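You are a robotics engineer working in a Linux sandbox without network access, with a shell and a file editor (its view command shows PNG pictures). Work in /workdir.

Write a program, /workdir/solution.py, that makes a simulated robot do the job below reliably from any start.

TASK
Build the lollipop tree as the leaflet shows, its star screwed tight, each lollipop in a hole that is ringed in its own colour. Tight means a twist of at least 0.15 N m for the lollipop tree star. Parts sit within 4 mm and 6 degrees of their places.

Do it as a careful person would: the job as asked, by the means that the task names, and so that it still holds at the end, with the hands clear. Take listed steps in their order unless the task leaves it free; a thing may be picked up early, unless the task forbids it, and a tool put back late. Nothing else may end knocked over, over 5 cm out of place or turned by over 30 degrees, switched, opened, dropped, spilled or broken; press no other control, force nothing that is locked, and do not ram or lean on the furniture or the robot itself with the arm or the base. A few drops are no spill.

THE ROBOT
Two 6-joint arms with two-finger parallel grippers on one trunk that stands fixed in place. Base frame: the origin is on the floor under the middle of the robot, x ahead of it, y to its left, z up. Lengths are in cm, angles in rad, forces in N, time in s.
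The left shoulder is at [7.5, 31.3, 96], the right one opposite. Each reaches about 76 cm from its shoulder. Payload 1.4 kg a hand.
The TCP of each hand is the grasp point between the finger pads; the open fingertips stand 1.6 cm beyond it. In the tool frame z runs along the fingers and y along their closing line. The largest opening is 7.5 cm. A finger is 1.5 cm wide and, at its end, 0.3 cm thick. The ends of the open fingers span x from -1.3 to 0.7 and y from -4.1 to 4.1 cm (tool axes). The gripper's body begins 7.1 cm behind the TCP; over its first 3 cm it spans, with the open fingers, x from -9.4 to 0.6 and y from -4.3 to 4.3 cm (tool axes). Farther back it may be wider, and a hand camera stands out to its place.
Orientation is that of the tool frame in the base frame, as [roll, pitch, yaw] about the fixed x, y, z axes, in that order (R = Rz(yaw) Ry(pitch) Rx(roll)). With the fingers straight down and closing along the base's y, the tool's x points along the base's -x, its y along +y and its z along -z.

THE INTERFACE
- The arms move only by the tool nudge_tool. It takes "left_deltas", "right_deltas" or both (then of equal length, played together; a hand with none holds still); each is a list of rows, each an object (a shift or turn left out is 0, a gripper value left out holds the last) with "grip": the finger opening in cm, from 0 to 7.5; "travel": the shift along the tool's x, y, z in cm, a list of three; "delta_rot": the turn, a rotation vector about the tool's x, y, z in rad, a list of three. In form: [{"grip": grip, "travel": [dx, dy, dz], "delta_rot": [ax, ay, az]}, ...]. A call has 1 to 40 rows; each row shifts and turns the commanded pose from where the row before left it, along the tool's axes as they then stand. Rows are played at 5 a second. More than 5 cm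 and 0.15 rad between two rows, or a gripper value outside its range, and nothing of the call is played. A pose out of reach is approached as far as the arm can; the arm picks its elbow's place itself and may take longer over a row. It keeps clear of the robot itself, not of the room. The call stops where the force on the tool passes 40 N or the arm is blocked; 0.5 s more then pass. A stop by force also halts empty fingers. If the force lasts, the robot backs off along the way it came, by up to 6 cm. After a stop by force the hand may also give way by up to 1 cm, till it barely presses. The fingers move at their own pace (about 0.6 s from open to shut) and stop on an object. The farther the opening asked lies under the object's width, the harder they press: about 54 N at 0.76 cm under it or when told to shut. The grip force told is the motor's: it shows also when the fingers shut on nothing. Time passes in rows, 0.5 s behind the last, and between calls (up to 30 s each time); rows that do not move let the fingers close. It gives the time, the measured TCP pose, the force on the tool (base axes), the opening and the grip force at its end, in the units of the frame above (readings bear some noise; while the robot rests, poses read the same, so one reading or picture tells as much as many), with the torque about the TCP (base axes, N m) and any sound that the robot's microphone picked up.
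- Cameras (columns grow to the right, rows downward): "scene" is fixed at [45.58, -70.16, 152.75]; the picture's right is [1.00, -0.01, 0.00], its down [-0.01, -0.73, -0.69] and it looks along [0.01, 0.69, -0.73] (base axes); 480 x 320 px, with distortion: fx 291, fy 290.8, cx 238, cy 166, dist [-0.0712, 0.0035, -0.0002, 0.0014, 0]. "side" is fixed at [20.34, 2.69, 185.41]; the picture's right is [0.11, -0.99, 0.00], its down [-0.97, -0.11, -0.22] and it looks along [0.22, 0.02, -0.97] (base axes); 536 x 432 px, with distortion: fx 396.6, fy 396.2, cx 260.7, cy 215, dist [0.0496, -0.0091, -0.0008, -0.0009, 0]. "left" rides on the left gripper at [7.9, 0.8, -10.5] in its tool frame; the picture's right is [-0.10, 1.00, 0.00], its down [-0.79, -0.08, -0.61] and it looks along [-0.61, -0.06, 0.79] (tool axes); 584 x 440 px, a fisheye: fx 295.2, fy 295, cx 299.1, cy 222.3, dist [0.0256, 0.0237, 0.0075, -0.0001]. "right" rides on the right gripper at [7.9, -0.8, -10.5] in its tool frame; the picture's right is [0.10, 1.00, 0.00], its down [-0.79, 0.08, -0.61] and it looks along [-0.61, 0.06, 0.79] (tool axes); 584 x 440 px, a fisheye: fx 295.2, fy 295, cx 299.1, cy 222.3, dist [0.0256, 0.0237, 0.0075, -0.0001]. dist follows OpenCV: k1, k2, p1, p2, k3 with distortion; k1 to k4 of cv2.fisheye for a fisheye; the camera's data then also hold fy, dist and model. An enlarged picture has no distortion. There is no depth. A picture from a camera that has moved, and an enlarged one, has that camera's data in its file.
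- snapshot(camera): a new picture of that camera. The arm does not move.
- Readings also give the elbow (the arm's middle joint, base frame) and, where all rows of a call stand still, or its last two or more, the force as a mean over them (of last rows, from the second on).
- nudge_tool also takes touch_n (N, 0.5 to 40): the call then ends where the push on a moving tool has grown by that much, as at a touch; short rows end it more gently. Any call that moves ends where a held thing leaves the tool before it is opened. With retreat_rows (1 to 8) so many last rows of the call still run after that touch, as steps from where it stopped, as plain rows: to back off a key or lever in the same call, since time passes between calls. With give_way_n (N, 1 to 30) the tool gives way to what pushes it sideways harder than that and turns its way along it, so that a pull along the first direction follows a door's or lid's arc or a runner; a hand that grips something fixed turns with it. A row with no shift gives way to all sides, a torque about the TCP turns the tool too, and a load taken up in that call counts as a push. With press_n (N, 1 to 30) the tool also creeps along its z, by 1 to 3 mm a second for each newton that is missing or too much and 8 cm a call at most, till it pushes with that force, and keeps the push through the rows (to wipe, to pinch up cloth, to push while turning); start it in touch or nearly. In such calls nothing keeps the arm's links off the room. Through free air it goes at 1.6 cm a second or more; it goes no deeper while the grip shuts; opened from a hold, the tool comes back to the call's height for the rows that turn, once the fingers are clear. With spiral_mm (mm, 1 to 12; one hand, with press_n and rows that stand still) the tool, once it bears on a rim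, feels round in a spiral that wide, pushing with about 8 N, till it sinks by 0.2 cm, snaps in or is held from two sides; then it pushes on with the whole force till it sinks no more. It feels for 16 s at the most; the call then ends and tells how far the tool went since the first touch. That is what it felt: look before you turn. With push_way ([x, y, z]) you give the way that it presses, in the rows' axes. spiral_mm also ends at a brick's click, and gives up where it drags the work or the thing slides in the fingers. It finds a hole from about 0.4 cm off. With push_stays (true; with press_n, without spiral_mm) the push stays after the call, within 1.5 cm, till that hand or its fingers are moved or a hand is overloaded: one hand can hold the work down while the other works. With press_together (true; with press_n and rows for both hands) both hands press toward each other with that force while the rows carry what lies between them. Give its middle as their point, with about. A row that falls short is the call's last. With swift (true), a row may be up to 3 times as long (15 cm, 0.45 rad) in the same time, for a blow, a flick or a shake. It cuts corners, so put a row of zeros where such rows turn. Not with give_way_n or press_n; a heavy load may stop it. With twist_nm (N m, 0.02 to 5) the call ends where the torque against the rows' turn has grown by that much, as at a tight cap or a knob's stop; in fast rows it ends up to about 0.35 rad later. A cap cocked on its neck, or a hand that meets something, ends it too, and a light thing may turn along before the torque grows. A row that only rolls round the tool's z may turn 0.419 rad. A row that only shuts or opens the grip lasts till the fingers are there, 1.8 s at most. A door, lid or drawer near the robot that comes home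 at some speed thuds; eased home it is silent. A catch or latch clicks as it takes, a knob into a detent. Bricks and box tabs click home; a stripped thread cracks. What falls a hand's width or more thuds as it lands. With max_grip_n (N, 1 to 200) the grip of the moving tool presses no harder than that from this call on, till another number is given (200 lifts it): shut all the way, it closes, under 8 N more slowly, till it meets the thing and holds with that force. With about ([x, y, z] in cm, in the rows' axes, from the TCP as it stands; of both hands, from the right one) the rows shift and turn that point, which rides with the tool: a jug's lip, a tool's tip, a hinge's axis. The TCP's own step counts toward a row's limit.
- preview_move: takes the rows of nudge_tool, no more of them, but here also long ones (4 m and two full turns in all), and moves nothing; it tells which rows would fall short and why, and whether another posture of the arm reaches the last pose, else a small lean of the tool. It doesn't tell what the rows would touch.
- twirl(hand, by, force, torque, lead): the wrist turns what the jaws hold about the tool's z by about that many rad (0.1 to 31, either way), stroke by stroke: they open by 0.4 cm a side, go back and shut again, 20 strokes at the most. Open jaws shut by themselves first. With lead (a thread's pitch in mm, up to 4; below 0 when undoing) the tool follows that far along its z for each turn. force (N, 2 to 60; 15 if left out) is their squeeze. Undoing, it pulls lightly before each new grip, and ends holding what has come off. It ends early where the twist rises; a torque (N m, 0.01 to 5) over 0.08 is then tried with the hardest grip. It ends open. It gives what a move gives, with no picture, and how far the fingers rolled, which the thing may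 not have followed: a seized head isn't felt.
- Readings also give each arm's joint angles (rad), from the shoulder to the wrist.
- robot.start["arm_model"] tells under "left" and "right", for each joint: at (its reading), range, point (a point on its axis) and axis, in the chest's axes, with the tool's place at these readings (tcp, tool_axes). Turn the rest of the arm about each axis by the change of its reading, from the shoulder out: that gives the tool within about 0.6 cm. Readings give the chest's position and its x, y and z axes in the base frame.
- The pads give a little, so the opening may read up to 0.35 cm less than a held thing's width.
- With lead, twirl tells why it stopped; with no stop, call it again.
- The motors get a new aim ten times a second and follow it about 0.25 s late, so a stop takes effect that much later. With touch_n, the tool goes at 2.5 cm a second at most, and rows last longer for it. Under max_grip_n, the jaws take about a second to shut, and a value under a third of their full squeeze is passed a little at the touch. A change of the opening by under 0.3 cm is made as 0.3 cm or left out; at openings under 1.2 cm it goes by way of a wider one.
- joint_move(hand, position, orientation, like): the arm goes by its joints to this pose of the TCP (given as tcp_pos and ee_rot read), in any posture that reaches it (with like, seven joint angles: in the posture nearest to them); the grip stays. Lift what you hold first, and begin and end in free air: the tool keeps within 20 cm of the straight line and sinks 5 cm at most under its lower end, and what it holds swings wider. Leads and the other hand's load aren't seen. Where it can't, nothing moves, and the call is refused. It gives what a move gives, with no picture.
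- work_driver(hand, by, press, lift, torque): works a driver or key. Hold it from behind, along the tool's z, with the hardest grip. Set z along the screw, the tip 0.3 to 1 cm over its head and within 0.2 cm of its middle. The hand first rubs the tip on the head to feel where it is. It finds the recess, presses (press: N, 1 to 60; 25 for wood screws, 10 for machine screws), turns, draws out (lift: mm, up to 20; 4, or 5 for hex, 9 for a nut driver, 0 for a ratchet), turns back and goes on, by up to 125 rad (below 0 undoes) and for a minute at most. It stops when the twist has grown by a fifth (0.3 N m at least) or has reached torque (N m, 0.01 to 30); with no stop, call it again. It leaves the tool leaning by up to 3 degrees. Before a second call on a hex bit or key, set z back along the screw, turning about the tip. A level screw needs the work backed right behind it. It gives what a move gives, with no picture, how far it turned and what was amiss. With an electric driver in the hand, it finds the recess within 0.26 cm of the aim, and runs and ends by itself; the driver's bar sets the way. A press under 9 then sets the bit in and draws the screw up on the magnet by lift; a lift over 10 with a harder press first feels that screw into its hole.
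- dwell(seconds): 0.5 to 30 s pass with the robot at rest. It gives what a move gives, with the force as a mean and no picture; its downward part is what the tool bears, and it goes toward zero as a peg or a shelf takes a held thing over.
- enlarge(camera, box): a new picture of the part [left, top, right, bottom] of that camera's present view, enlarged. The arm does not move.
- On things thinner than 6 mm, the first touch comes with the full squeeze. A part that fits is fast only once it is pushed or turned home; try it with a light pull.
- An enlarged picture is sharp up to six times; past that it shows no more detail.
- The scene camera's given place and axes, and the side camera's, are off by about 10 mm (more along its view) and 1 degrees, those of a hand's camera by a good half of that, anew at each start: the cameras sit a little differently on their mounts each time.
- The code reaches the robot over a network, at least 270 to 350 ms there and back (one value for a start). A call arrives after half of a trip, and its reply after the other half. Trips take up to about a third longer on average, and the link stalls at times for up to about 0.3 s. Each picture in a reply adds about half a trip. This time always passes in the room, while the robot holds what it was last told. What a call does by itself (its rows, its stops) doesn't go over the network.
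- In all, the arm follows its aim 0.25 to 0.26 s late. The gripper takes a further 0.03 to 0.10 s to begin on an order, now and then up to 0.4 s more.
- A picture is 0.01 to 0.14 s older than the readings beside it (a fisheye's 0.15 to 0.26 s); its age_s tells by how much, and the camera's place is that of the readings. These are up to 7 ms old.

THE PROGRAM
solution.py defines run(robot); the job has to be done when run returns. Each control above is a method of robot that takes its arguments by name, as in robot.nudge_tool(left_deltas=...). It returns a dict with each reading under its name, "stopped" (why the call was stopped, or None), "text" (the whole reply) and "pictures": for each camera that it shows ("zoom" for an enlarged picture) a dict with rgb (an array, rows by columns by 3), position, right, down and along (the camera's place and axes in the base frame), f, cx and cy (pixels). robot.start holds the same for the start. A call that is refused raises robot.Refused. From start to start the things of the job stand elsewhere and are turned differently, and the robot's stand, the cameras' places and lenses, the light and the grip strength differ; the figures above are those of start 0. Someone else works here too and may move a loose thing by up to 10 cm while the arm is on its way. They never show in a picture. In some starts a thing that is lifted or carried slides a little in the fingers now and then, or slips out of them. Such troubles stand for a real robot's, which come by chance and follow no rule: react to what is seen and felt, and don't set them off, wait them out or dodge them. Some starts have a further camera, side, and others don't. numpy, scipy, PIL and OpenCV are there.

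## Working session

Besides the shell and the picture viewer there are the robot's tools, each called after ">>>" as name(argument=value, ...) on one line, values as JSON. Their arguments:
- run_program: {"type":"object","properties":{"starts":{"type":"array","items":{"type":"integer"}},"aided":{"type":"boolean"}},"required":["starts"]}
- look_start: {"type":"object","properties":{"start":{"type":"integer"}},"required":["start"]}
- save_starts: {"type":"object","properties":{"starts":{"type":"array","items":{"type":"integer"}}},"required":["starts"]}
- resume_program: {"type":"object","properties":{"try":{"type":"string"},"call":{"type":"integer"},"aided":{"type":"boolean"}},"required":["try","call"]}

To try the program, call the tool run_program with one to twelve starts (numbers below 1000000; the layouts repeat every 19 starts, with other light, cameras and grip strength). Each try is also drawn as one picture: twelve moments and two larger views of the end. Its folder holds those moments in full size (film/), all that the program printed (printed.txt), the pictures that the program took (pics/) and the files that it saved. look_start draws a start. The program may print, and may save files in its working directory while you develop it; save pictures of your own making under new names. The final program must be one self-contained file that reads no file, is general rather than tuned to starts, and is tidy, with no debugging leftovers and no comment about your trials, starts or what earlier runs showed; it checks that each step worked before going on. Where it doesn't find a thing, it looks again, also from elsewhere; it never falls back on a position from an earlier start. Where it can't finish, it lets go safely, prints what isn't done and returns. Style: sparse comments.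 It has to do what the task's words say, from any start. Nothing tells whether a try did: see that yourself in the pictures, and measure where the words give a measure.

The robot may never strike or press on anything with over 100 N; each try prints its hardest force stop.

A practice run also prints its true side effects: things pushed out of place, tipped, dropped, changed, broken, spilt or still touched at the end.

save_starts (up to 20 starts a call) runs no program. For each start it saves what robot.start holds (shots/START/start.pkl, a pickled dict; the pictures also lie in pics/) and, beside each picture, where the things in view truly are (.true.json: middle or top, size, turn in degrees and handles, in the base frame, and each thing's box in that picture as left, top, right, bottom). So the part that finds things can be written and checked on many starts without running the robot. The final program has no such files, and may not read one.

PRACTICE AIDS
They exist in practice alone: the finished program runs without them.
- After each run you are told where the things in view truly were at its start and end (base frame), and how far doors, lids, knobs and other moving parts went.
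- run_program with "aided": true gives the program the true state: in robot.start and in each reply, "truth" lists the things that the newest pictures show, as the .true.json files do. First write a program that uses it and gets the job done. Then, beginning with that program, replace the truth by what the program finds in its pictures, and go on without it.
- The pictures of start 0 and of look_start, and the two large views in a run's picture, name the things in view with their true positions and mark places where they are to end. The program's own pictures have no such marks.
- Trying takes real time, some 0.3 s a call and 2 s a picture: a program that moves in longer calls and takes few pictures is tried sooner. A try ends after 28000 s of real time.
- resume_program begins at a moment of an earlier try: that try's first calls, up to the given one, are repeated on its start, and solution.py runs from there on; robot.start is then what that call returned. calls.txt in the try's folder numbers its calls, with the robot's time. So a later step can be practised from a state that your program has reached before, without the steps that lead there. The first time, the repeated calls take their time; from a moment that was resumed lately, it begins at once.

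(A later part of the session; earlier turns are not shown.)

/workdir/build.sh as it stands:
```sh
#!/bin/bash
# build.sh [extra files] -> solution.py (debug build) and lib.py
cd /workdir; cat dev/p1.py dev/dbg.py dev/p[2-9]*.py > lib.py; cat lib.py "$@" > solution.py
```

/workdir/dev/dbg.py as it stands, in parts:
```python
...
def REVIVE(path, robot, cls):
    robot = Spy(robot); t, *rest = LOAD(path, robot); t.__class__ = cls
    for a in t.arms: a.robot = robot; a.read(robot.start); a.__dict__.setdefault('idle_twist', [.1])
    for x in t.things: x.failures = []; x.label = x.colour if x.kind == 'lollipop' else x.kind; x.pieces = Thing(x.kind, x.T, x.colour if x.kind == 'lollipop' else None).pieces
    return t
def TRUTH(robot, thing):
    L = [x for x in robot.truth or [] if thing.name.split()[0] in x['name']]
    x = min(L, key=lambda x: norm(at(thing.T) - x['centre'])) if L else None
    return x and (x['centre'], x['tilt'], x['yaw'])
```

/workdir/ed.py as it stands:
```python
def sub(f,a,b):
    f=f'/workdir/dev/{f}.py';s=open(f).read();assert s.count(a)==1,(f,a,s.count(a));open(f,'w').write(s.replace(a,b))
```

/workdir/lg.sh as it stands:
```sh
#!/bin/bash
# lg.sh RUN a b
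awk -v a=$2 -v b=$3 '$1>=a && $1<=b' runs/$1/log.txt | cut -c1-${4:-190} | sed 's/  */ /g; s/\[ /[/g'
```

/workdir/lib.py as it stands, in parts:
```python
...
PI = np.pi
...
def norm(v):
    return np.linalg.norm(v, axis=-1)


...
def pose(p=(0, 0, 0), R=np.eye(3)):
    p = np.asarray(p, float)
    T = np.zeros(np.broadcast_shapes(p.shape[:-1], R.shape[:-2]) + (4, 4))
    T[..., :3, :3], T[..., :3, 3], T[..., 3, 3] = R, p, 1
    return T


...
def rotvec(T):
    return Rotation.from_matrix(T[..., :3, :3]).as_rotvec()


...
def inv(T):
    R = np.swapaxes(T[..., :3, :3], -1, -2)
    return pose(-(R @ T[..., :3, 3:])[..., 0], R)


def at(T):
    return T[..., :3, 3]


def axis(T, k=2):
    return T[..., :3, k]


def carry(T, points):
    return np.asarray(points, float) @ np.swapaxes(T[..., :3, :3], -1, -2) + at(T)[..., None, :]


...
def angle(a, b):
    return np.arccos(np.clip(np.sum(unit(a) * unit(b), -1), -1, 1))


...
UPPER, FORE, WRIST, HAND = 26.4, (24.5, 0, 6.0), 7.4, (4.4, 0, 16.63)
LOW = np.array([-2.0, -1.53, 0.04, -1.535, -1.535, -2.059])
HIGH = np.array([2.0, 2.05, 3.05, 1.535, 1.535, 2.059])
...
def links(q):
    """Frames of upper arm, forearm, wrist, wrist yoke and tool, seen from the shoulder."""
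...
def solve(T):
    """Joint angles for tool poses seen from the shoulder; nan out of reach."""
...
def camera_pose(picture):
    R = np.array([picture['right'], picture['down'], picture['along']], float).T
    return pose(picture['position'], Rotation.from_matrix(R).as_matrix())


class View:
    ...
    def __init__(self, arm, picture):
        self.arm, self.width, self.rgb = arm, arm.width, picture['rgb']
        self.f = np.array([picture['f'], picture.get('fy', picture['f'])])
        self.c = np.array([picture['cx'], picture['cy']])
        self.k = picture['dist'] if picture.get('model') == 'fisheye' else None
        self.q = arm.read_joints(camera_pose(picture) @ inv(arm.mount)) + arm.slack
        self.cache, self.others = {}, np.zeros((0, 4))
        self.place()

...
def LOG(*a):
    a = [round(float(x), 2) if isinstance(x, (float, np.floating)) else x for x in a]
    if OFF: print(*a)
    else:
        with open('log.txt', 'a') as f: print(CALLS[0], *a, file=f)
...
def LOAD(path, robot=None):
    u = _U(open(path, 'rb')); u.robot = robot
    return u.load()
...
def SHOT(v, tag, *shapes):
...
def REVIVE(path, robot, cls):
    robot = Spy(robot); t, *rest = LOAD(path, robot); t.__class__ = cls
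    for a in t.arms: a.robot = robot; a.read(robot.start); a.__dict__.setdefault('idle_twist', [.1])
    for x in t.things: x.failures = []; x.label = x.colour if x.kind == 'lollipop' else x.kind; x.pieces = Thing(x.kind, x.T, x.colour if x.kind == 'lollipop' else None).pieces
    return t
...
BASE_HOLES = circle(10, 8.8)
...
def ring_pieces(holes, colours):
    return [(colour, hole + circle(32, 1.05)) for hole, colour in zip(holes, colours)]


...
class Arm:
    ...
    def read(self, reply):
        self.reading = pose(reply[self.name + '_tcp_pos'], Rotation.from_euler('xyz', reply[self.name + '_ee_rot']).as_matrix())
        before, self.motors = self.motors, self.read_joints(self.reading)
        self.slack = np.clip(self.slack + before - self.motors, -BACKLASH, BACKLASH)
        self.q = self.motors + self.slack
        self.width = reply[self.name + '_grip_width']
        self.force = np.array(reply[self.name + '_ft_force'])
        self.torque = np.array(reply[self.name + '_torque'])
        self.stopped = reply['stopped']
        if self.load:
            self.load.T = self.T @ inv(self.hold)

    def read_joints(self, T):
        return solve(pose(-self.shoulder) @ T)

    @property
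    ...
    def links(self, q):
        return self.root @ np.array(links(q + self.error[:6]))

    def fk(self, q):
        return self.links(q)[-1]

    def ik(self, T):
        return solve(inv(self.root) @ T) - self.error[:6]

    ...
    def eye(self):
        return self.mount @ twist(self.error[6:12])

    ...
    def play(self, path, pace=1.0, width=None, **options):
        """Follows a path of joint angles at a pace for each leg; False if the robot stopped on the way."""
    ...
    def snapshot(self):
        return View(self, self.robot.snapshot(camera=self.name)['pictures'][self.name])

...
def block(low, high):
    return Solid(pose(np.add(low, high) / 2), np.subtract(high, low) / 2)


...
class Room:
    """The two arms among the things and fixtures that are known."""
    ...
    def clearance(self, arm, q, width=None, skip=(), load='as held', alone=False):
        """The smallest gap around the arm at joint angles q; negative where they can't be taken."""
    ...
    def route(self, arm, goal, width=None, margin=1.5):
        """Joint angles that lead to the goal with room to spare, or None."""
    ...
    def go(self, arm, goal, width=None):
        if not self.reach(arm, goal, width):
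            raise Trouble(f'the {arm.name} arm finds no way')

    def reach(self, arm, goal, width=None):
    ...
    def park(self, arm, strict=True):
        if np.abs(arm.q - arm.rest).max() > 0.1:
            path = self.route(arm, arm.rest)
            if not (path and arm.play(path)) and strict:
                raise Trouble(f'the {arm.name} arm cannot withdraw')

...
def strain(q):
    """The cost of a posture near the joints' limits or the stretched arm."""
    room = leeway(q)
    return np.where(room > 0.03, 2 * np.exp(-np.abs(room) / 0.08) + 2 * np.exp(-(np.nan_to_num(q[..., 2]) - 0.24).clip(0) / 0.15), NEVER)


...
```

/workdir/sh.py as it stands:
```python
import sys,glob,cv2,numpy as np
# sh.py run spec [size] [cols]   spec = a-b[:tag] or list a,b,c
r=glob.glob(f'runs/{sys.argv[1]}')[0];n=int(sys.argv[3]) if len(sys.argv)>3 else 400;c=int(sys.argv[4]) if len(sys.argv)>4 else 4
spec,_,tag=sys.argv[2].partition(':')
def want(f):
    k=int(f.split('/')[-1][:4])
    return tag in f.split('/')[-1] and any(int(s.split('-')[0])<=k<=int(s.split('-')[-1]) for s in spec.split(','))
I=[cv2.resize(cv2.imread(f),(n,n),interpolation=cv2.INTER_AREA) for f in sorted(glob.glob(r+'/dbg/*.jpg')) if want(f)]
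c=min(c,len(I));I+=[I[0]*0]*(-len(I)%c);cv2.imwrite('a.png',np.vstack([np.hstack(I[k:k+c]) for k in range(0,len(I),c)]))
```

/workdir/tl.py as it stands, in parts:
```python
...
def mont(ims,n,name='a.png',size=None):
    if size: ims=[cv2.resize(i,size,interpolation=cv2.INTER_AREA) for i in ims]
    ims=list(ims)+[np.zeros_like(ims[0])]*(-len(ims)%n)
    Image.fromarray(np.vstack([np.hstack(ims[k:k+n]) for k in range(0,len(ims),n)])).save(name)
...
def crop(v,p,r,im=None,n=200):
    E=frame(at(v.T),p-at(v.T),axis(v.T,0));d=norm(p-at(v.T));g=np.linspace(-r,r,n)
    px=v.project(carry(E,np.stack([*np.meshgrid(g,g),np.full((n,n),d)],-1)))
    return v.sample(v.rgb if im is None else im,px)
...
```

```bash
cd /workdir; python sh.py 028_start4 465,468,473:tree 330 3; cat > dev/e1.py <<'E'
def run(robot):
    t=REVIVE('/workdir/st/4.pkl',robot,Job);robot=t.arms[0].robot;t.stand=Room(robot).stand
    L,R=t.arms
    def rep(a,tag):
        j=np.array(robot.last[a.name+'_joint angles']);LOG(tag,'aim',a.aim,'mine',a.motors,'told',j[[0,1,3,4,5,6]]*[-1,1,1,1,1,-1],robot.last['text'][:200].replace('\n',' | '))
    t.park(L)
    for q2 in (.44,.34):
        t.go(R,np.array([.03,.70,1.32,.68,.18,.83]));rep(R,'a')
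        g=R.ik(pose(3*Z)@R.fk(np.array([.35,1.21,.44,1.16,.3,.7])));LOG(g)
        g=np.array([.35,1.21-.04,q2,1.16,.3,.7])
        t.go(R,g);rep(R,'b');SHOT(R.snapshot(),'b',(ring_pieces(BASE_HOLES,t.ring_colours),t.base))
    t.park(R)
    rnd=np.random.default_rng(int(os.getcwd()[-1]))
    for k in range(60):
        a=t.arms[k//30]
        if k==30:t.park(L)
        T=pose(carry(t.mat,rnd.uniform([-8,-24,12],[12,24,26],(3000,3))),Rotation.from_quat(rnd.normal(size=(3000,4))).as_matrix())
        q=a.ik(T);q=q[(strain(q)<1.5)&(axis(T)[:,2]<.3)];q=q[t.clearance(a,q)>3][0]
        path=t.route(a,q)
        if path is None: continue
        steps=[s for x,y in zip([a.aim,*path],path) for s in a.rows(x,y,1.0)]
        for i in range(0,len(steps),40):
            rows=[r for _,r in steps[i:i+40]]
            p=robot.preview_move(**{a.name+'_deltas':rows})
            if k==0: LOG(p.keys(),p['text'])
            bad='short' in p['text'] and 'no row' not in p['text'].lower()
            LOG('pre',k,len(rows),p['text'][:160].replace('\n',' | '))
            a.read(robot.nudge_tool(**{a.name+'_deltas':rows}));a.aim=steps[i:i+40][-1][0]
            if np.abs(a.aim-a.motors).max()>.05 or 'short' in robot.last['text']:
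                rep(a,'OFF');LOG(np.array([s[0] for s in steps[i:i+40:3]]));a.aim=a.motors;break
E
./build.sh dev/e1.py
```

```text
(no output)
```

View /workdir/a.png

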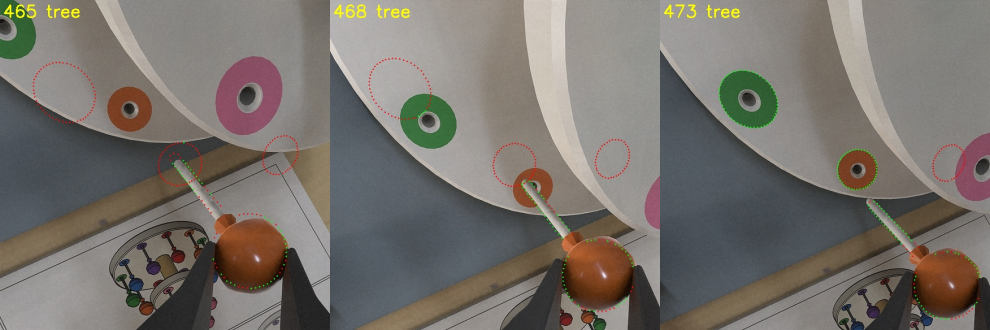

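>>> resume_program(try="015_start4", call=76)

```text
start 4: the program crashed; ended at 153 s after 0 calls; force stops 0; side effects: none; picture: runs/029_start4/film.png
truly, at the start (base frame, cm): lollipop tree trunk middle [38.0, 20.0, 83.0], turned -90.0 degrees; lollipop tree upper tier middle [36.7, 30.1, 76.4], turned 99.0 degrees; lollipop tree bead middle [38.0, -16.0, 76.2], turned -90.0 degrees; red ball lollipop middle [70.7, 32.7, 74.9], turned 162.0 degrees; orange ball lollipop middle [56.6, -22.4, 79.3], turned -90.0 degrees; green ball lollipop middle [49.4, -28.6, 79.3], turned -90.0 degrees; blue ball lollipop middle [60.5, 43.4, 75.3], turned 99.0 degrees; purple ball lollipop middle [54.7, -39.7, 76.2], turned -109.0 degrees; red ball lollipop middle [61.2, 24.0, 75.3], turned 131.0 degrees; orange ball lollipop middle [41.6, 43.4, 75.3], turned -160.0 degrees; green ball lollipop middle [60.8, -39.1, 76.2], turned -118.0 degrees; blue ball lollipop middle [56.6, 26.4, 79.3], turned -90.0 degrees; purple ball lollipop middle [47.5, 40.8, 76.2], turned 49.0 degrees; pink ball lollipop middle [49.6, -16.5, 79.3], turned -90.0 degrees; pink ball lollipop middle [53.9, 44.7, 76.2], turned -24.0 degrees; pink ball lollipop middle [56.4, -16.4, 79.3], turned -90.0 degrees
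truly, at the end (base frame, cm): lollipop tree trunk middle [38.0, 20.0, 83.0], turned -90.0 degrees; lollipop tree upper tier middle [36.7, 30.1, 76.4], turned 99.0 degrees; lollipop tree bead middle [38.0, -16.0, 76.2], turned -90.0 degrees; red ball lollipop middle [70.7, 32.7, 74.9], turned 162.0 degrees; orange ball lollipop middle [56.6, -22.4, 79.3], turned -90.0 degrees; green ball lollipop middle [49.4, -28.6, 79.3], turned -90.0 degrees; blue ball lollipop middle [60.5, 43.4, 75.3], turned 99.0 degrees; purple ball lollipop middle [54.7, -39.7, 76.2], turned -109.0 degrees; red ball lollipop middle [61.2, 24.0, 75.3], turned 131.0 degrees; orange ball lollipop middle [41.6, 43.4, 75.3], turned -160.0 degrees; green ball lollipop middle [60.8, -39.1, 76.2], turned -118.0 degrees; blue ball lollipop middle [56.6, 26.4, 79.3], turned -90.0 degrees; purple ball lollipop middle [47.5, 40.8, 76.2], turned 49.0 degrees; pink ball lollipop middle [49.6, -16.5, 79.3], turned -90.0 degrees; pink ball lollipop middle [53.9, 44.7, 76.2], turned -24.0 degrees; pink ball lollipop middle [56.4, -16.4, 79.3], turned -90.0 degrees
Traceback (most recent call last):
  File "solution.py", line 2181, in run
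    t=REVIVE('/workdir/st/4.pkl',robot,Job);robot=t.arms[0].robot;t.stand=Room(robot).stand
                                                                          ~~~~^^^^^^^
  File "solution.py", line 1107, in __init__
    self.arms = [Arm(robot, 'left'), Arm(robot, 'right')]
                 ~~~^^^^^^^^^^^^^^^
  File "solution.py", line 891, in __init__
    self.mount = inv(self.reading) @ camera_pose(start['pictures'][name])
                                                 ~~~~~~~~~~~~~~~~~^^^^^^
KeyError: 'left'
```

```bash
cd /workdir; python - <<'E'
from ed import sub
import re
s=open('dev/dbg.py').read()
s=s.replace("    return t\ndef TRUTH","    level = t.arms[0].shoulder[2]; t.stand = [block((-30, -44, level - 16), (17.7, 44, level - 6)), block((-12, -7, level - 6), (6, 7, level + 90))]\n    t.refused = robot.Refused; t.__dict__.setdefault('slots', []); t.__dict__.setdefault('last_seen', {})\n    return t\ndef TRUTH")
open('dev/dbg.py','w').write(s)
s=open('dev/e1.py').read().replace(";t.stand=Room(robot).stand","")
s=s.replace("""        t.go(R,g);rep(R,'b');SHOT(R.snapshot(),'b',(ring_pieces(BASE_HOLES,t.ring_colours),t.base))""","""        t.reach(R,g);rep(R,'b')
        for _ in range(4): R.read(robot.dwell(seconds=.5));rep(R,'c')
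        R.play([R.aim+[0,.03,0,0,0,0]]);rep(R,'d')
        for _ in range(2): R.read(robot.dwell(seconds=.5));rep(R,'e')""")
open('dev/e1.py','w').write(s)
E
./build.sh dev/e1.py
```

```text
(no output)
```

>>> resume_program(try="015_start4", call=76)

```text
start 4: the program crashed; ended at 178 s after 15 calls; force stops 0; side effects: none; picture: runs/030_start4/film.png
truly, at the start (base frame, cm): lollipop tree trunk middle [38.0, 20.0, 83.0], turned -90.0 degrees; lollipop tree upper tier middle [36.7, 30.1, 76.4], turned 99.0 degrees; lollipop tree bead middle [38.0, -16.0, 76.2], turned -90.0 degrees; red ball lollipop middle [70.7, 32.7, 74.9], turned 162.0 degrees; orange ball lollipop middle [56.6, -22.4, 79.3], turned -90.0 degrees; green ball lollipop middle [49.4, -28.6, 79.3], turned -90.0 degrees; blue ball lollipop middle [60.5, 43.4, 75.3], turned 99.0 degrees; purple ball lollipop middle [54.7, -39.7, 76.2], turned -109.0 degrees; red ball lollipop middle [61.2, 24.0, 75.3], turned 131.0 degrees; orange ball lollipop middle [41.6, 43.4, 75.3], turned -160.0 degrees; green ball lollipop middle [60.8, -39.1, 76.2], turned -118.0 degrees; blue ball lollipop middle [56.6, 26.4, 79.3], turned -90.0 degrees; purple ball lollipop middle [47.5, 40.8, 76.2], turned 49.0 degrees; pink ball lollipop middle [49.6, -16.5, 79.3], turned -90.0 degrees; pink ball lollipop middle [53.9, 44.7, 76.2], turned -24.0 degrees; pink ball lollipop middle [56.4, -16.4, 79.3], turned -90.0 degrees
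truly, at the end (base frame, cm): lollipop tree trunk middle [38.0, 20.0, 83.0], turned -90.0 degrees; lollipop tree upper tier middle [36.7, 30.1, 76.4], turned 99.0 degrees; lollipop tree bead middle [38.0, -16.0, 76.2], turned -90.0 degrees; red ball lollipop middle [70.7, 32.7, 74.9], turned 162.0 degrees; orange ball lollipop middle [56.6, -22.4, 79.3], turned -90.0 degrees; green ball lollipop middle [49.4, -28.6, 79.3], turned -90.0 degrees; blue ball lollipop middle [60.5, 43.4, 75.3], turned 99.0 degrees; purple ball lollipop middle [54.7, -39.7, 76.2], turned -109.0 degrees; red ball lollipop middle [61.2, 24.0, 75.3], turned 131.0 degrees; orange ball lollipop middle [41.6, 43.4, 75.3], turned -160.0 degrees; green ball lollipop middle [60.8, -39.1, 76.2], turned -118.0 degrees; blue ball lollipop middle [56.6, 26.4, 79.3], turned -90.0 degrees; purple ball lollipop middle [47.5, 40.8, 76.2], turned 49.0 degrees; pink ball lollipop middle [49.6, -16.5, 79.3], turned -90.0 degrees; pink ball lollipop middle [53.9, 44.7, 76.2], turned -24.0 degrees; pink ball lollipop middle [56.4, -16.4, 79.3], turned -90.0 degrees
  r = _umath_linalg.det(a, signature=signature)
Traceback (most recent call last):
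  File "solution.py", line 2194, in run
    R.play([R.aim+[0,.03,0,0,0,0]]);rep(R,'d')
    ~~~~~~^^^^^^^^^^^^^^^^^^^^^^^^^
  File "solution.py", line 966, in play
    steps = [s for a, b, p in zip([self.aim, *path], path, np.broadcast_to(pace, len(path))) for s in self.rows(a, b, p)]
                                                                                                      ~~~~~~~~~^^^^^^^^^
  File "solution.py", line 957, in rows
    cost = np.max([norm(at(step)) / 4.5, norm(rotvec(step)) / 0.135, np.abs(np.diff(fine, axis=0)).max(1) / 0.2], 0)
                                              ~~~~~~^^^^^^
  File "solution.py", line 54, in rotvec
    return Rotation.from_matrix(T[..., :3, :3]).as_rotvec()
           ~~~~~~~~~~~~~~~~~~~~^^^^^^^^^^^^^^^^
  File "scipy/spatial/transform/_rotation.pyx", line 1159, in scipy.spatial.transform._rotation.Rotation.from_matrix
numpy.linalg.LinAlgError: SVD did not converge
```

```bash
cd /workdir; ./lg.sh 030_start4 0 20 330
```

```text
1 a aim [0.03 0.7 1.32 0.68 0.18 0.83] mine [0.03 0.7 1.31 0.68 0.18 0.83] told [-0.03 0.7 1.31 0.69 1.39 -0.83] clock: 156.5 | left_tcp_pos: [25.56, 36.98, 103.73] | left_ee_rot: [-3.14, 0.44, -2.791] | left_ft_force: [-0.5, 0.5, 0.5] | left_torque: [0.02, 0.04, -0.02] | left_grip_width: 7.5 | left_finger_force: 0.0 | le
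1 [0.35 nan nan nan 0.3 0.7 ]
2 go right 1 [56.72 -3.29 88.85] off 1.13
2 b aim [0.35 1.17 0.44 1.16 0.3 0.7 ] mine [0.35 1.18 0.44 1.18 0.3 0.7 ] told [-0.35 1.19 0.43 1.19 1.27 -0.7 ] clock: 158.7 | left_tcp_pos: [25.56, 36.98, 103.73] | left_ee_rot: [-3.14, 0.44, -2.791] | left_ft_force: [0.0, -0.6, -0.8] | left_torque: [-0.01, -0.02, 0.03] | left_grip_width: 7.5 | left_finger_force: 0.1 | 
3 c aim [0.35 1.17 0.44 1.16 0.3 0.7 ] mine [0.35 1.2 0.42 1.17 0.3 0.7 ] told [-0.35 1.21 0.41 1.18 1.27 -0.7 ] clock: 160.1 | left_tcp_pos: [25.56, 36.98, 103.73] | left_ee_rot: [-3.14, 0.44, -2.791] | left_ft_force: [0.6, -0.1, -0.1] | left_mean force: [0.37, 0.02, 0.35] | left_torque: [0.01, -0.02, -0.02] | left_grip_
4 c aim [0.35 1.17 0.44 1.16 0.3 0.7 ] mine [0.35 1.21 0.4 1.19 0.3 0.7 ] told [-0.35 1.21 0.41 1.18 1.27 -0.7 ] clock: 161.5 | left_tcp_pos: [25.56, 36.98, 103.73] | left_ee_rot: [-3.14, 0.44, -2.791] | left_ft_force: [1.1, -0.1, 0.6] | left_mean force: [0.33, -0.17, -0.16] | left_torque: [-0.02, 0.01, 0.02] | left_grip_
5 c aim [0.35 1.17 0.44 1.16 0.3 0.7 ] mine [0.35 1.21 0.4 1.19 0.3 0.7 ] told [-0.35 1.21 0.42 1.18 1.27 -0.7 ] clock: 162.8 | left_tcp_pos: [25.56, 36.98, 103.73] | left_ee_rot: [-3.14, 0.44, -2.791] | left_ft_force: [-0.1, -0.7, 1.1] | left_mean force: [0.11, -0.1, 0.29] | left_torque: [0.01, -0.03, 0.03] | left_grip_w
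6 c aim [0.35 1.17 0.44 1.16 0.3 0.7 ] mine [0.35 1.21 0.41 1.19 0.3 0.7 ] told [-0.35 1.2 0.42 1.18 1.27 -0.7 ] clock: 164.2 | left_tcp_pos: [25.56, 36.98, 103.73] | left_ee_rot: [-3.14, 0.44, -2.791] | left_ft_force: [0.9, -0.2, 0.3] | left_mean force: [0.18, -0.01, 0.15] | left_torque: [-0.03, -0.01, -0.02] | left_grip
7 d aim [0.35 1.2 0.44 1.16 0.3 0.7 ] mine [0.35 1.22 0.42 1.17 0.3 0.7 ] told [-0.35 1.22 0.41 1.18 1.27 -0.7 ] clock: 165.4 | left_tcp_pos: [25.56, 36.98, 103.73] | left_ee_rot: [-3.14, 0.44, -2.791] | left_ft_force: [1.5, 0.2, -0.6] | left_torque: [-0.03, 0.06, 0.04] | left_grip_width: 7.5 | left_finger_force: 0.1 | le
8 e aim [0.35 1.2 0.44 1.16 0.3 0.7 ] mine [0.35 1.24 0.41 1.18 0.3 0.7 ] told [-0.35 1.25 0.4 1.19 1.27 -0.7 ] clock: 166.7 | left_tcp_pos: [25.56, 36.98, 103.73] | left_ee_rot: [-3.14, 0.44, -2.791] | left_ft_force: [0.3, 1.3, -0.3] | left_mean force: [0.13, 0.42, 0.64] | left_torque: [0.0, -0.01, -0.01] | left_grip_wi
9 e aim [0.35 1.2 0.44 1.16 0.3 0.7 ] mine [0.35 1.24 0.41 1.18 0.3 0.7 ] told [-0.35 1.25 0.4 1.19 1.27 -0.7 ] clock: 168.1 | left_tcp_pos: [25.56, 36.98, 103.73] | left_ee_rot: [-3.14, 0.44, -2.791] | left_ft_force: [0.7, 0.9, -0.2] | left_mean force: [0.3, 0.08, 0.09] | left_torque: [0.02, -0.01, -0.01] | left_grip_wi
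10 go right 2 [58.76 -21.65 91.26] off 1.85
10 a aim [0.03 0.67 1.33 0.64 0.19 0.83] mine [0.03 0.67 1.33 0.64 0.19 0.83] told [-0.03 0.67 1.33 0.64 1.38 -0.83] clock: 170.2 | left_tcp_pos: [25.56, 36.98, 103.73] | left_ee_rot: [-3.14, 0.44, -2.791] | left_ft_force: [1.0, 0.3, 0.1] | left_torque: [-0.02, 0.02, 0.0] | left_grip_width: 7.5 | left_finger_force: 0.2 | lef
10 [0.35 nan nan nan 0.3 0.7 ]
11 b aim [0.35 nan nan nan 0.3 0.7 ] mine [0.35 nan nan nan 0.31 0.71] told [-0.35 1.25 0.26 1.24 1.26 -0.71] clock: 172.3 | left_tcp_pos: [25.56, 36.99, 103.73] | left_ee_rot: [-3.14, 0.44, -2.791] | left_ft_force: [0.0, -0.6, 0.6] | left_torque: [-0.01, -0.02, 0.02] | left_grip_width: 7.5 | left_finger_force: 0.0 | 
12 c aim [0.35 nan nan nan 0.3 0.7 ] mine [0.35 1.21 0.29 1.19 0.31 0.71] told [-0.35 1.22 0.27 1.21 1.26 -0.71] clock: 173.7 | left_tcp_pos: [25.56, 36.98, 103.73] | left_ee_rot: [-3.14, 0.44, -2.791] | left_ft_force: [-0.3, 0.5, 0.7] | left_mean force: [0.49, 0.41, 0.15] | left_torque: [0.0, 0.01, 0.03] | left_grip_wid
13 c aim [0.35 nan nan nan 0.3 0.7 ] mine [0.35 1.2 0.31 1.18 0.31 0.71] told [-0.35 1.22 0.27 1.21 1.26 -0.71] clock: 175.0 | left_tcp_pos: [25.56, 36.98, 103.73] | left_ee_rot: [-3.14, 0.44, -2.791] | left_ft_force: [-0.4, -0.3, -0.4] | left_mean force: [0.23, 0.14, 0.19] | left_torque: [0.0, -0.01, 0.0] | left_grip_w
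14 c aim [0.35 nan nan nan 0.3 0.7 ] mine [0.35 1.2 0.31 1.18 0.31 0.71] told [-0.35 1.22 0.27 1.21 1.26 -0.71] clock: 176.4 | left_tcp_pos: [25.56, 36.98, 103.73] | left_ee_rot: [-3.14, 0.44, -2.791] | left_ft_force: [0.1, 0.2, -1.6] | left_mean force: [0.55, 0.27, 0.51] | left_torque: [-0.01, 0.01, 0.05] | left_grip_w
15 c aim [0.35 nan nan nan 0.3 0.7 ] mine [0.35 nan nan nan 0.31 0.71] told [-0.35 1.22 0.27 1.21 1.26 -0.71] clock: 177.7 | left_tcp_pos: [25.56, 36.98, 103.73] | left_ee_rot: [-3.14, 0.44, -2.791] | left_ft_force: [0.8, 0.0, -0.8] | left_mean force: [0.33, 0.19, 0.24] | left_torque: [-0.02, 0.02, 0.01] | left_grip_w
```

```bash
cd /workdir; cat ed.py; python - <<'E'
from ed import sub
sub('p1',"LOW = np.array([-2.0, -1.53, 0.04,","LOW = np.array([-2.0, -1.53, 0.56,")
sub('p3',"""        before, self.motors = self.motors, self.read_joints(self.reading)
""","""        told = np.delete(reply[self.name + '_joint angles'], 2) - [0, 0, 0, 0, PI / 2, 0]
        before, self.motors = self.motors, self.read_joints(self.reading, told * [-self.side, 1, 1, 1, self.side, -self.side])
""")
sub('p3',"""    def read_joints(self, T):
        return solve(pose(-self.shoulder) @ T)
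""","""    def read_joints(self, T, q):
        \"\"\"The joint angles near q that suit the finer reading of the tool's pose.\"\"\"
        for _ in range(2):
            M = inv(pose(self.shoulder) @ links(q + 1e-5 * np.eye(7, 6, -1))[-1]) @ T
            miss = np.c_[at(M), 15 * rotvec(M)]
            J = (miss[0] - miss[1:]) / 1e-5
            q = q + np.linalg.solve(J @ J.T + 4 * np.eye(6), J @ miss[0])
        return q
""")
sub('p1',"arm.read_joints(camera_pose(picture) @ inv(arm.mount))","arm.read_joints(camera_pose(picture) @ inv(arm.mount), arm.motors)")
s=open('dev/e1.py').read()
a=s.index("    for q2 in");b=s.index("    rnd=")
s=s[:a]+s[b:]
s=s.replace("""j[[0,1,3,4,5,6]]*[-1,1,1,1,1,-1],robot.last['text'][:200].replace('\\n',' | '))""","""j,robot.last['stopped'],[l for l in robot.last['text'].split('\\n') if not l.startswith(('left_','right_','chest','clock'))])""")
open('dev/e1.py','w').write(s)
E
./build.sh dev/e1.py; cat > t4.py <<'E'
from tl import *
import pickle
for f in glob.glob('shots/*/start.pkl')[:6]:
    s=pickle.load(open(f,'rb'))
    for n in 'left','right':
        a=Arm(type('R',(),{'start':s}),n);print((a.motors-solve(pose(-a.shoulder)@a.reading))*1e3,(a.lens.q-a.q)*1e3)
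E
python t4.py
```

```text
def sub(f,a,b):
    f=f'/workdir/dev/{f}.py';s=open(f).read();assert s.count(a)==1,(f,a,s.count(a));open(f,'w').write(s.replace(a,b))
[ 0. -0.  0. -0. -0.  0.] [-0.  0. -0.  0.  0. -0.]
[-0.   -0.    0.01 -0.    0.   -0.  ] [ 0.    0.   -0.01  0.   -0.    0.  ]
[-0. -0.  0. -0.  0. -0.] [ 0.  0. -0.  0. -0.  0.]
[ 0.    0.   -0.01  0.   -0.   -0.  ] [-0.   -0.    0.01 -0.    0.    0.  ]
[-0. -0.  0. -0.  0.  0.] [ 0.  0. -0.  0. -0. -0.]
[-0. -0.  0. -0.  0. -0.] [ 0.  0. -0.  0. -0.  0.]
[ 0.  0. -0.  0. -0.  0.] [-0. -0.  0. -0.  0. -0.]
[-0. -0.  0. -0.  0. -0.] [ 0.  0. -0.  0. -0.  0.]
[-0.  0. -0.  0.  0. -0.] [ 0. -0.  0. -0. -0.  0.]
[ 0. -0.  0. -0. -0.  0.] [-0.  0. -0.  0.  0. -0.]
[ 0. -0.  0. -0. -0.  0.] [-0.  0. -0.  0.  0. -0.]
[ 0. -0.  0. -0. -0.  0.] [-0.  0. -0.  0.  0. -0.]
```

>>> resume_program(try="015_start4", call=76)

```text
start 4: the program crashed; ended at 153 s after 0 calls; force stops 0; side effects: none; picture: runs/031_start4/film.png
truly, at the start (base frame, cm): lollipop tree trunk middle [38.0, 20.0, 83.0], turned -90.0 degrees; lollipop tree upper tier middle [36.7, 30.1, 76.4], turned 99.0 degrees; lollipop tree bead middle [38.0, -16.0, 76.2], turned -90.0 degrees; red ball lollipop middle [70.7, 32.7, 74.9], turned 162.0 degrees; orange ball lollipop middle [56.6, -22.4, 79.3], turned -90.0 degrees; green ball lollipop middle [49.4, -28.6, 79.3], turned -90.0 degrees; blue ball lollipop middle [60.5, 43.4, 75.3], turned 99.0 degrees; purple ball lollipop middle [54.7, -39.7, 76.2], turned -109.0 degrees; red ball lollipop middle [61.2, 24.0, 75.3], turned 131.0 degrees; orange ball lollipop middle [41.6, 43.4, 75.3], turned -160.0 degrees; green ball lollipop middle [60.8, -39.1, 76.2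], turned -118.0 degrees; blue ball lollipop middle [56.6, 26.4, 79.3], turned -90.0 degrees; purple ball lollipop middle [47.5, 40.8, 76.2], turned 49.0 degrees; pink ball lollipop middle [49.6, -16.5, 79.3], turned -90.0 degrees; pink ball lollipop middle [53.9, 44.7, 76.2], turned -24.0 degrees; pink ball lollipop middle [56.4, -16.4, 79.3], turned -90.0 degrees
truly, at the end (base frame, cm): lollipop tree trunk middle [38.0, 20.0, 83.0], turned -90.0 degrees; lollipop tree upper tier middle [36.7, 30.1, 76.4], turned 99.0 degrees; lollipop tree bead middle [38.0, -16.0, 76.2], turned -90.0 degrees; red ball lollipop middle [70.7, 32.7, 74.9], turned 162.0 degrees; orange ball lollipop middle [56.6, -22.4, 79.3], turned -90.0 degrees; green ball lollipop middle [49.4, -28.6, 79.3], turned -90.0 degrees; blue ball lollipop middle [60.5, 43.4, 75.3], turned 99.0 degrees; purple ball lollipop middle [54.7, -39.7, 76.2], turned -109.0 degrees; red ball lollipop middle [61.2, 24.0, 75.3], turned 131.0 degrees; orange ball lollipop middle [41.6, 43.4, 75.3], turned -160.0 degrees; green ball lollipop middle [60.8, -39.1, 76.2], turned -118.0 degrees; blue ball lollipop middle [56.6, 26.4, 79.3], turned -90.0 degrees; purple ball lollipop middle [47.5, 40.8, 76.2], turned 49.0 degrees; pink ball lollipop middle [49.6, -16.5, 79.3], turned -90.0 degrees; pink ball lollipop middle [53.9, 44.7, 76.2], turned -24.0 degrees; pink ball lollipop middle [56.4, -16.4, 79.3], turned -90.0 degrees
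Traceback (most recent call last):
  File "solution.py", line 2200, in run
    q=a.ik(T);q=q[(strain(q)<1.5)&(axis(T)[:,2]<.3)];q=q[t.clearance(a,q)>3][0]
                                                       ~~~~~~~~~~~~~~~~~~~~~^^^
IndexError: index 0 is out of bounds for axis 0 with size 0
```

```bash
cd /workdir; sed -i 's/t.clearance(a,q)>3\]/t.clearance(a,q)>2.5]/' dev/e1.py; ./build.sh dev/e1.py
```

```text
(no output)
```

>>> resume_program(try="015_start4", call=76)

```text
start 4: the program ran to its end; ended at 399 s after 121 calls; force stops 0; side effects: none; picture: runs/032_start4/film.png
truly, at the start (base frame, cm): lollipop tree trunk middle [38.0, 20.0, 83.0], turned -90.0 degrees; lollipop tree upper tier middle [36.7, 30.1, 76.4], turned 99.0 degrees; lollipop tree bead middle [38.0, -16.0, 76.2], turned -90.0 degrees; red ball lollipop middle [70.7, 32.7, 74.9], turned 162.0 degrees; orange ball lollipop middle [56.6, -22.4, 79.3], turned -90.0 degrees; green ball lollipop middle [49.4, -28.6, 79.3], turned -90.0 degrees; blue ball lollipop middle [60.5, 43.4, 75.3], turned 99.0 degrees; purple ball lollipop middle [54.7, -39.7, 76.2], turned -109.0 degrees; red ball lollipop middle [61.2, 24.0, 75.3], turned 131.0 degrees; orange ball lollipop middle [41.6, 43.4, 75.3], turned -160.0 degrees; green ball lollipop middle [60.8, -39.1, 76.2], turned -118.0 degrees; blue ball lollipop middle [56.6, 26.4, 79.3], turned -90.0 degrees; purple ball lollipop middle [47.5, 40.8, 76.2], turned 49.0 degrees; pink ball lollipop middle [49.6, -16.5, 79.3], turned -90.0 degrees; pink ball lollipop middle [53.9, 44.7, 76.2], turned -24.0 degrees; pink ball lollipop middle [56.4, -16.4, 79.3], turned -90.0 degrees
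truly, at the end (base frame, cm): lollipop tree trunk middle [38.0, 20.0, 83.0], turned -90.0 degrees; lollipop tree upper tier middle [36.7, 30.1, 76.4], turned 99.0 degrees; lollipop tree bead middle [38.0, -16.0, 76.2], turned -90.0 degrees; red ball lollipop middle [70.7, 32.7, 74.9], turned 162.0 degrees; orange ball lollipop middle [56.6, -22.4, 79.3], turned -90.0 degrees; green ball lollipop middle [49.4, -28.6, 79.3], turned -90.0 degrees; blue ball lollipop middle [60.5, 43.4, 75.3], turned 99.0 degrees; purple ball lollipop middle [54.7, -39.7, 76.2], turned -109.0 degrees; red ball lollipop middle [61.2, 24.0, 75.3], turned 131.0 degrees; orange ball lollipop middle [41.6, 43.4, 75.3], turned -160.0 degrees; green ball lollipop middle [60.8, -39.1, 76.2], turned -118.0 degrees; blue ball lollipop middle [56.6, 26.4, 79.3], turned -90.0 degrees; purple ball lollipop middle [47.5, 40.8, 76.2], turned 49.0 degrees; pink ball lollipop middle [49.6, -16.5, 79.3], turned -90.0 degrees; pink ball lollipop middle [53.9, 44.7, 76.2], turned -24.0 degrees; pink ball lollipop middle [56.4, -16.4, 79.3], turned -90.0 degrees
```

```bash
cd /workdir; ./lg.sh 032_start4 0 2 900; grep -c pre runs/032_start4/log.txt; grep " pre " runs/032_start4/log.txt | cut -d' ' -f5- | sed 's/[0-9]\+/N/g' | cut -c1-120 | sort | uniq -c | sort -rn | head; grep -B1 -A12 OFF runs/032_start4/log.txt | cut -c1-420 | head -60
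```

```text
1 dict_keys(['stopped', 'text', 'every row is in reach', 'pictures']) every row is in reach
1 pre 0 14 every row is in reach
60
     60 every row is in reach
```

```bash
cd /workdir; python sh.py 028_start3 442,447,449,454,459,461,466,487:spot 380 4
```

```text
(no output)
```

View /workdir/a.png

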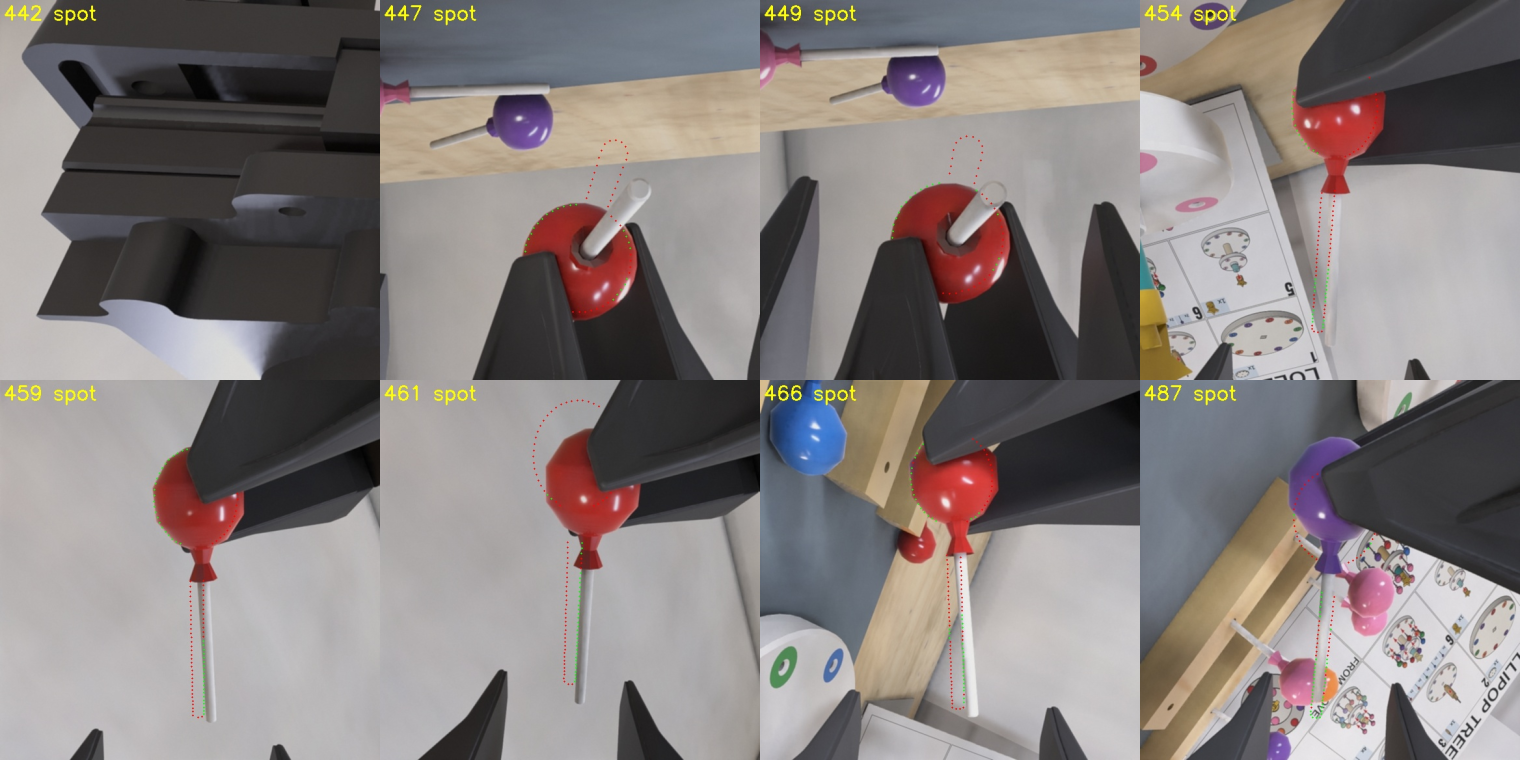

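```bash
cd /workdir; cat > t4.py <<'E'
from tl import *
I=[]
for f in ['028_start3/dbg/0459_spot','028_start4/dbg/0421_hold','028_start4/dbg/0462_hold']:
    v,((pc,T),)=LOAD('runs/'+f+'.pkl');print(v.rgb.shape,v.f,norm(at(T)-at(v.T)))
    I.append(cv2.resize(v.rgb,(640,640),interpolation=cv2.INTER_CUBIC) if 0 else cv2.resize(crop(v,at(T)-3*axis(T),5.2,n=640),(640,640)))
mont(I,3)
E
tail -4 tl.py; python t4.py
```

```text
    for y in t.things: y.failures=[];y.pieces=Thing(y.kind,y.T,y.colour if y.kind=='lollipop' else None).pieces
    return t,tr
def desc(g):
    M=inv(g.G);a=axis(M);return f'{g.zone} sl{np.degrees(np.arctan2(-a[0],-a[2])):.0f} sk{np.degrees(np.arcsin(a[1])):.0f} h{carry(g.G,[g.point])[0,2]:.1f} d{g.point[2]}'
(584, 584, 3) [705.4 705.4] 16.72299482374782
(584, 584, 3) [368.8 368.8] 9.269100365070559
(584, 584, 3) [980.6 980.6] 14.729417735376755
```

View /workdir/a.png

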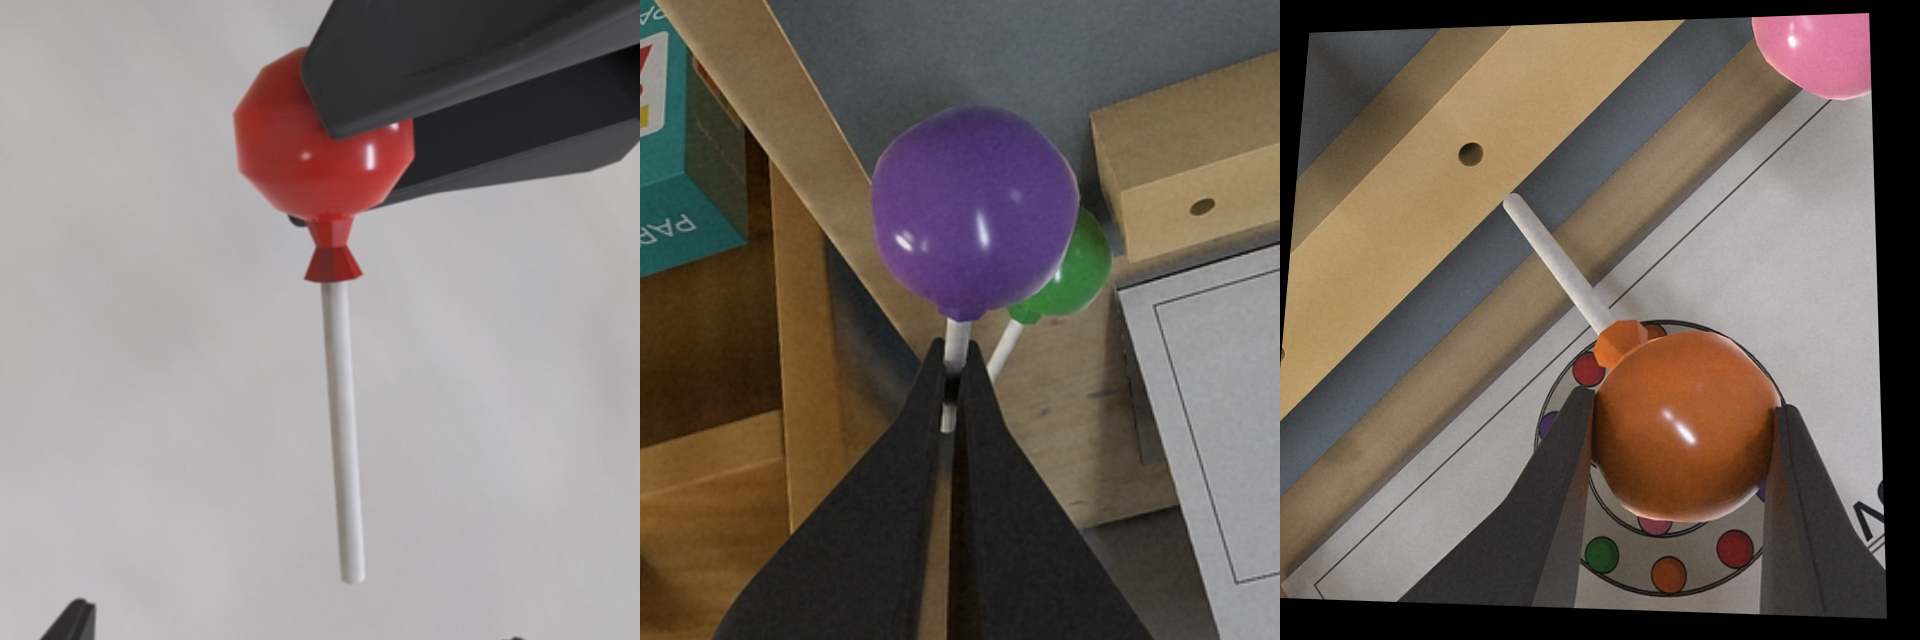

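```bash
cd /workdir; python - <<'E'
import json,glob
f=sorted(glob.glob('shots/*/pics/*.true.json'))[0]
d=json.load(open(f));d=d if isinstance(d,list) else d.get('things',d)
print([x for x in d if 'ball' in x['name']][:2])
E
ls runs/028_start*/dbg/*.pkl | wc -l; grep -h "width" runs/028_start*/log.txt | awk '$4==2.56{print $3}' | sort -n | tr '\n' ' '; echo; grep -h "width" runs/028_start*/log.txt | awk '$4==0.45{print $3}' | sort -n | tr '\n' ' '
```

```text
[{'name': 'red ball lollipop', 'centre': [63.5, 37.2, 74.9], 'size': [2.7, 2.6, 8.8], 'yaw': -156.0, 'tilt': 81, 'foot_top_z': [72.4, 77.3], 'box': [242, 303, 279, 321]}, {'name': 'orange ball lollipop', 'centre': [56.6, -22.4, 79.3], 'size': [2.7, 2.6, 8.8], 'yaw': -90.0, 'tilt': 2, 'foot_top_z': [74.8, 83.8], 'box': [11, 284, 33, 312]}]
786
2.45 2.47 2.48 2.48 2.48 2.48 2.48 2.48 2.5 2.5 2.5 2.52 2.52 2.52 2.52 2.53 2.53 2.53 2.54 2.54 2.55 2.55 2.55 2.55 2.56 2.57 2.57 2.57 2.57 2.57 2.57 2.58 2.58 2.59 2.59 2.59 2.59 2.61 2.62 2.63 2.65 2.65 2.65 2.7 
0.0 0.09 0.24 0.24 0.26 0.26 0.26 0.27 0.27 0.27 0.27 0.27 0.27 0.29 0.29 0.29 0.29 0.29 0.29 0.29 0.29 0.29 0.31 
```

```bash
cd /workdir; cat > t4.py <<'E'
from tl import *
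L=[]
for f in sorted(glob.glob('runs/028_start*/dbg/*_[sh][po]*.pkl')):
    v,((pc,T),)=LOAD(f)
    if len(pc)!=3 or pc[2][0]!='white': continue
    d=at(T)-at(v.T);L.append((f,np.degrees(angle(axis(T),d)),norm(d),v.f[0]/norm(d),pc[0][0]))
pickle.dump(L,open('lol.pkl','wb'));print(len(L))
S=sorted([x for x in L if abs(x[1]-90)<5],key=lambda x:-x[3])[:14];I=[]
for x in S[::2][:6]:
    v,((pc,T),)=LOAD(x[0]);print(x)
    I.append(crop(v,at(T),2.4,n=480))
S=sorted([x for x in L if min(x[1],180-x[1])<14],key=lambda x:-x[3])
for x in S[:2]:
    v,((pc,T),)=LOAD(x[0]);print(x);I.append(crop(v,at(T),2.4,n=480))
mont(I,4)
E
python t4.py
```

```text
443
('runs/028_start4/dbg/2301_hold.pkl', np.float64(92.70599477260384), np.float64(13.889190951314898), np.float64(49.9021147041242), 'red')
('runs/028_start4/dbg/2056_hold.pkl', np.float64(94.2721636314262), np.float64(13.84324576560256), np.float64(48.32681665323885), 'pink')
('runs/028_start4/dbg/2091_hold.pkl', np.float64(94.05374749510817), np.float64(13.773565452024549), np.float64(47.64198509715192), 'pink')
('runs/028_start4/dbg/2237_hold.pkl', np.float64(94.32255682680558), np.float64(13.475145598569814), np.float64(46.767583725914356), 'pink')
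('runs/028_start4/dbg/2067_hold.pkl', np.float64(94.1310172747517), np.float64(13.821418964663929), np.float64(46.659463955818296), 'pink')
('runs/028_start4/dbg/2192_hold.pkl', np.float64(94.85802303058762), np.float64(13.491674339694256), np.float64(46.56204887422713), 'pink')
('runs/028_start3/dbg/0449_spot.pkl', np.float64(10.530719542746764), np.float64(21.50730221323959), np.float64(66.42395154147107), 'red')
('runs/028_start4/dbg/0854_hold.pkl', np.float64(4.048260833071831), np.float64(14.049074507488793), np.float64(54.31674517728788), 'blue')
```

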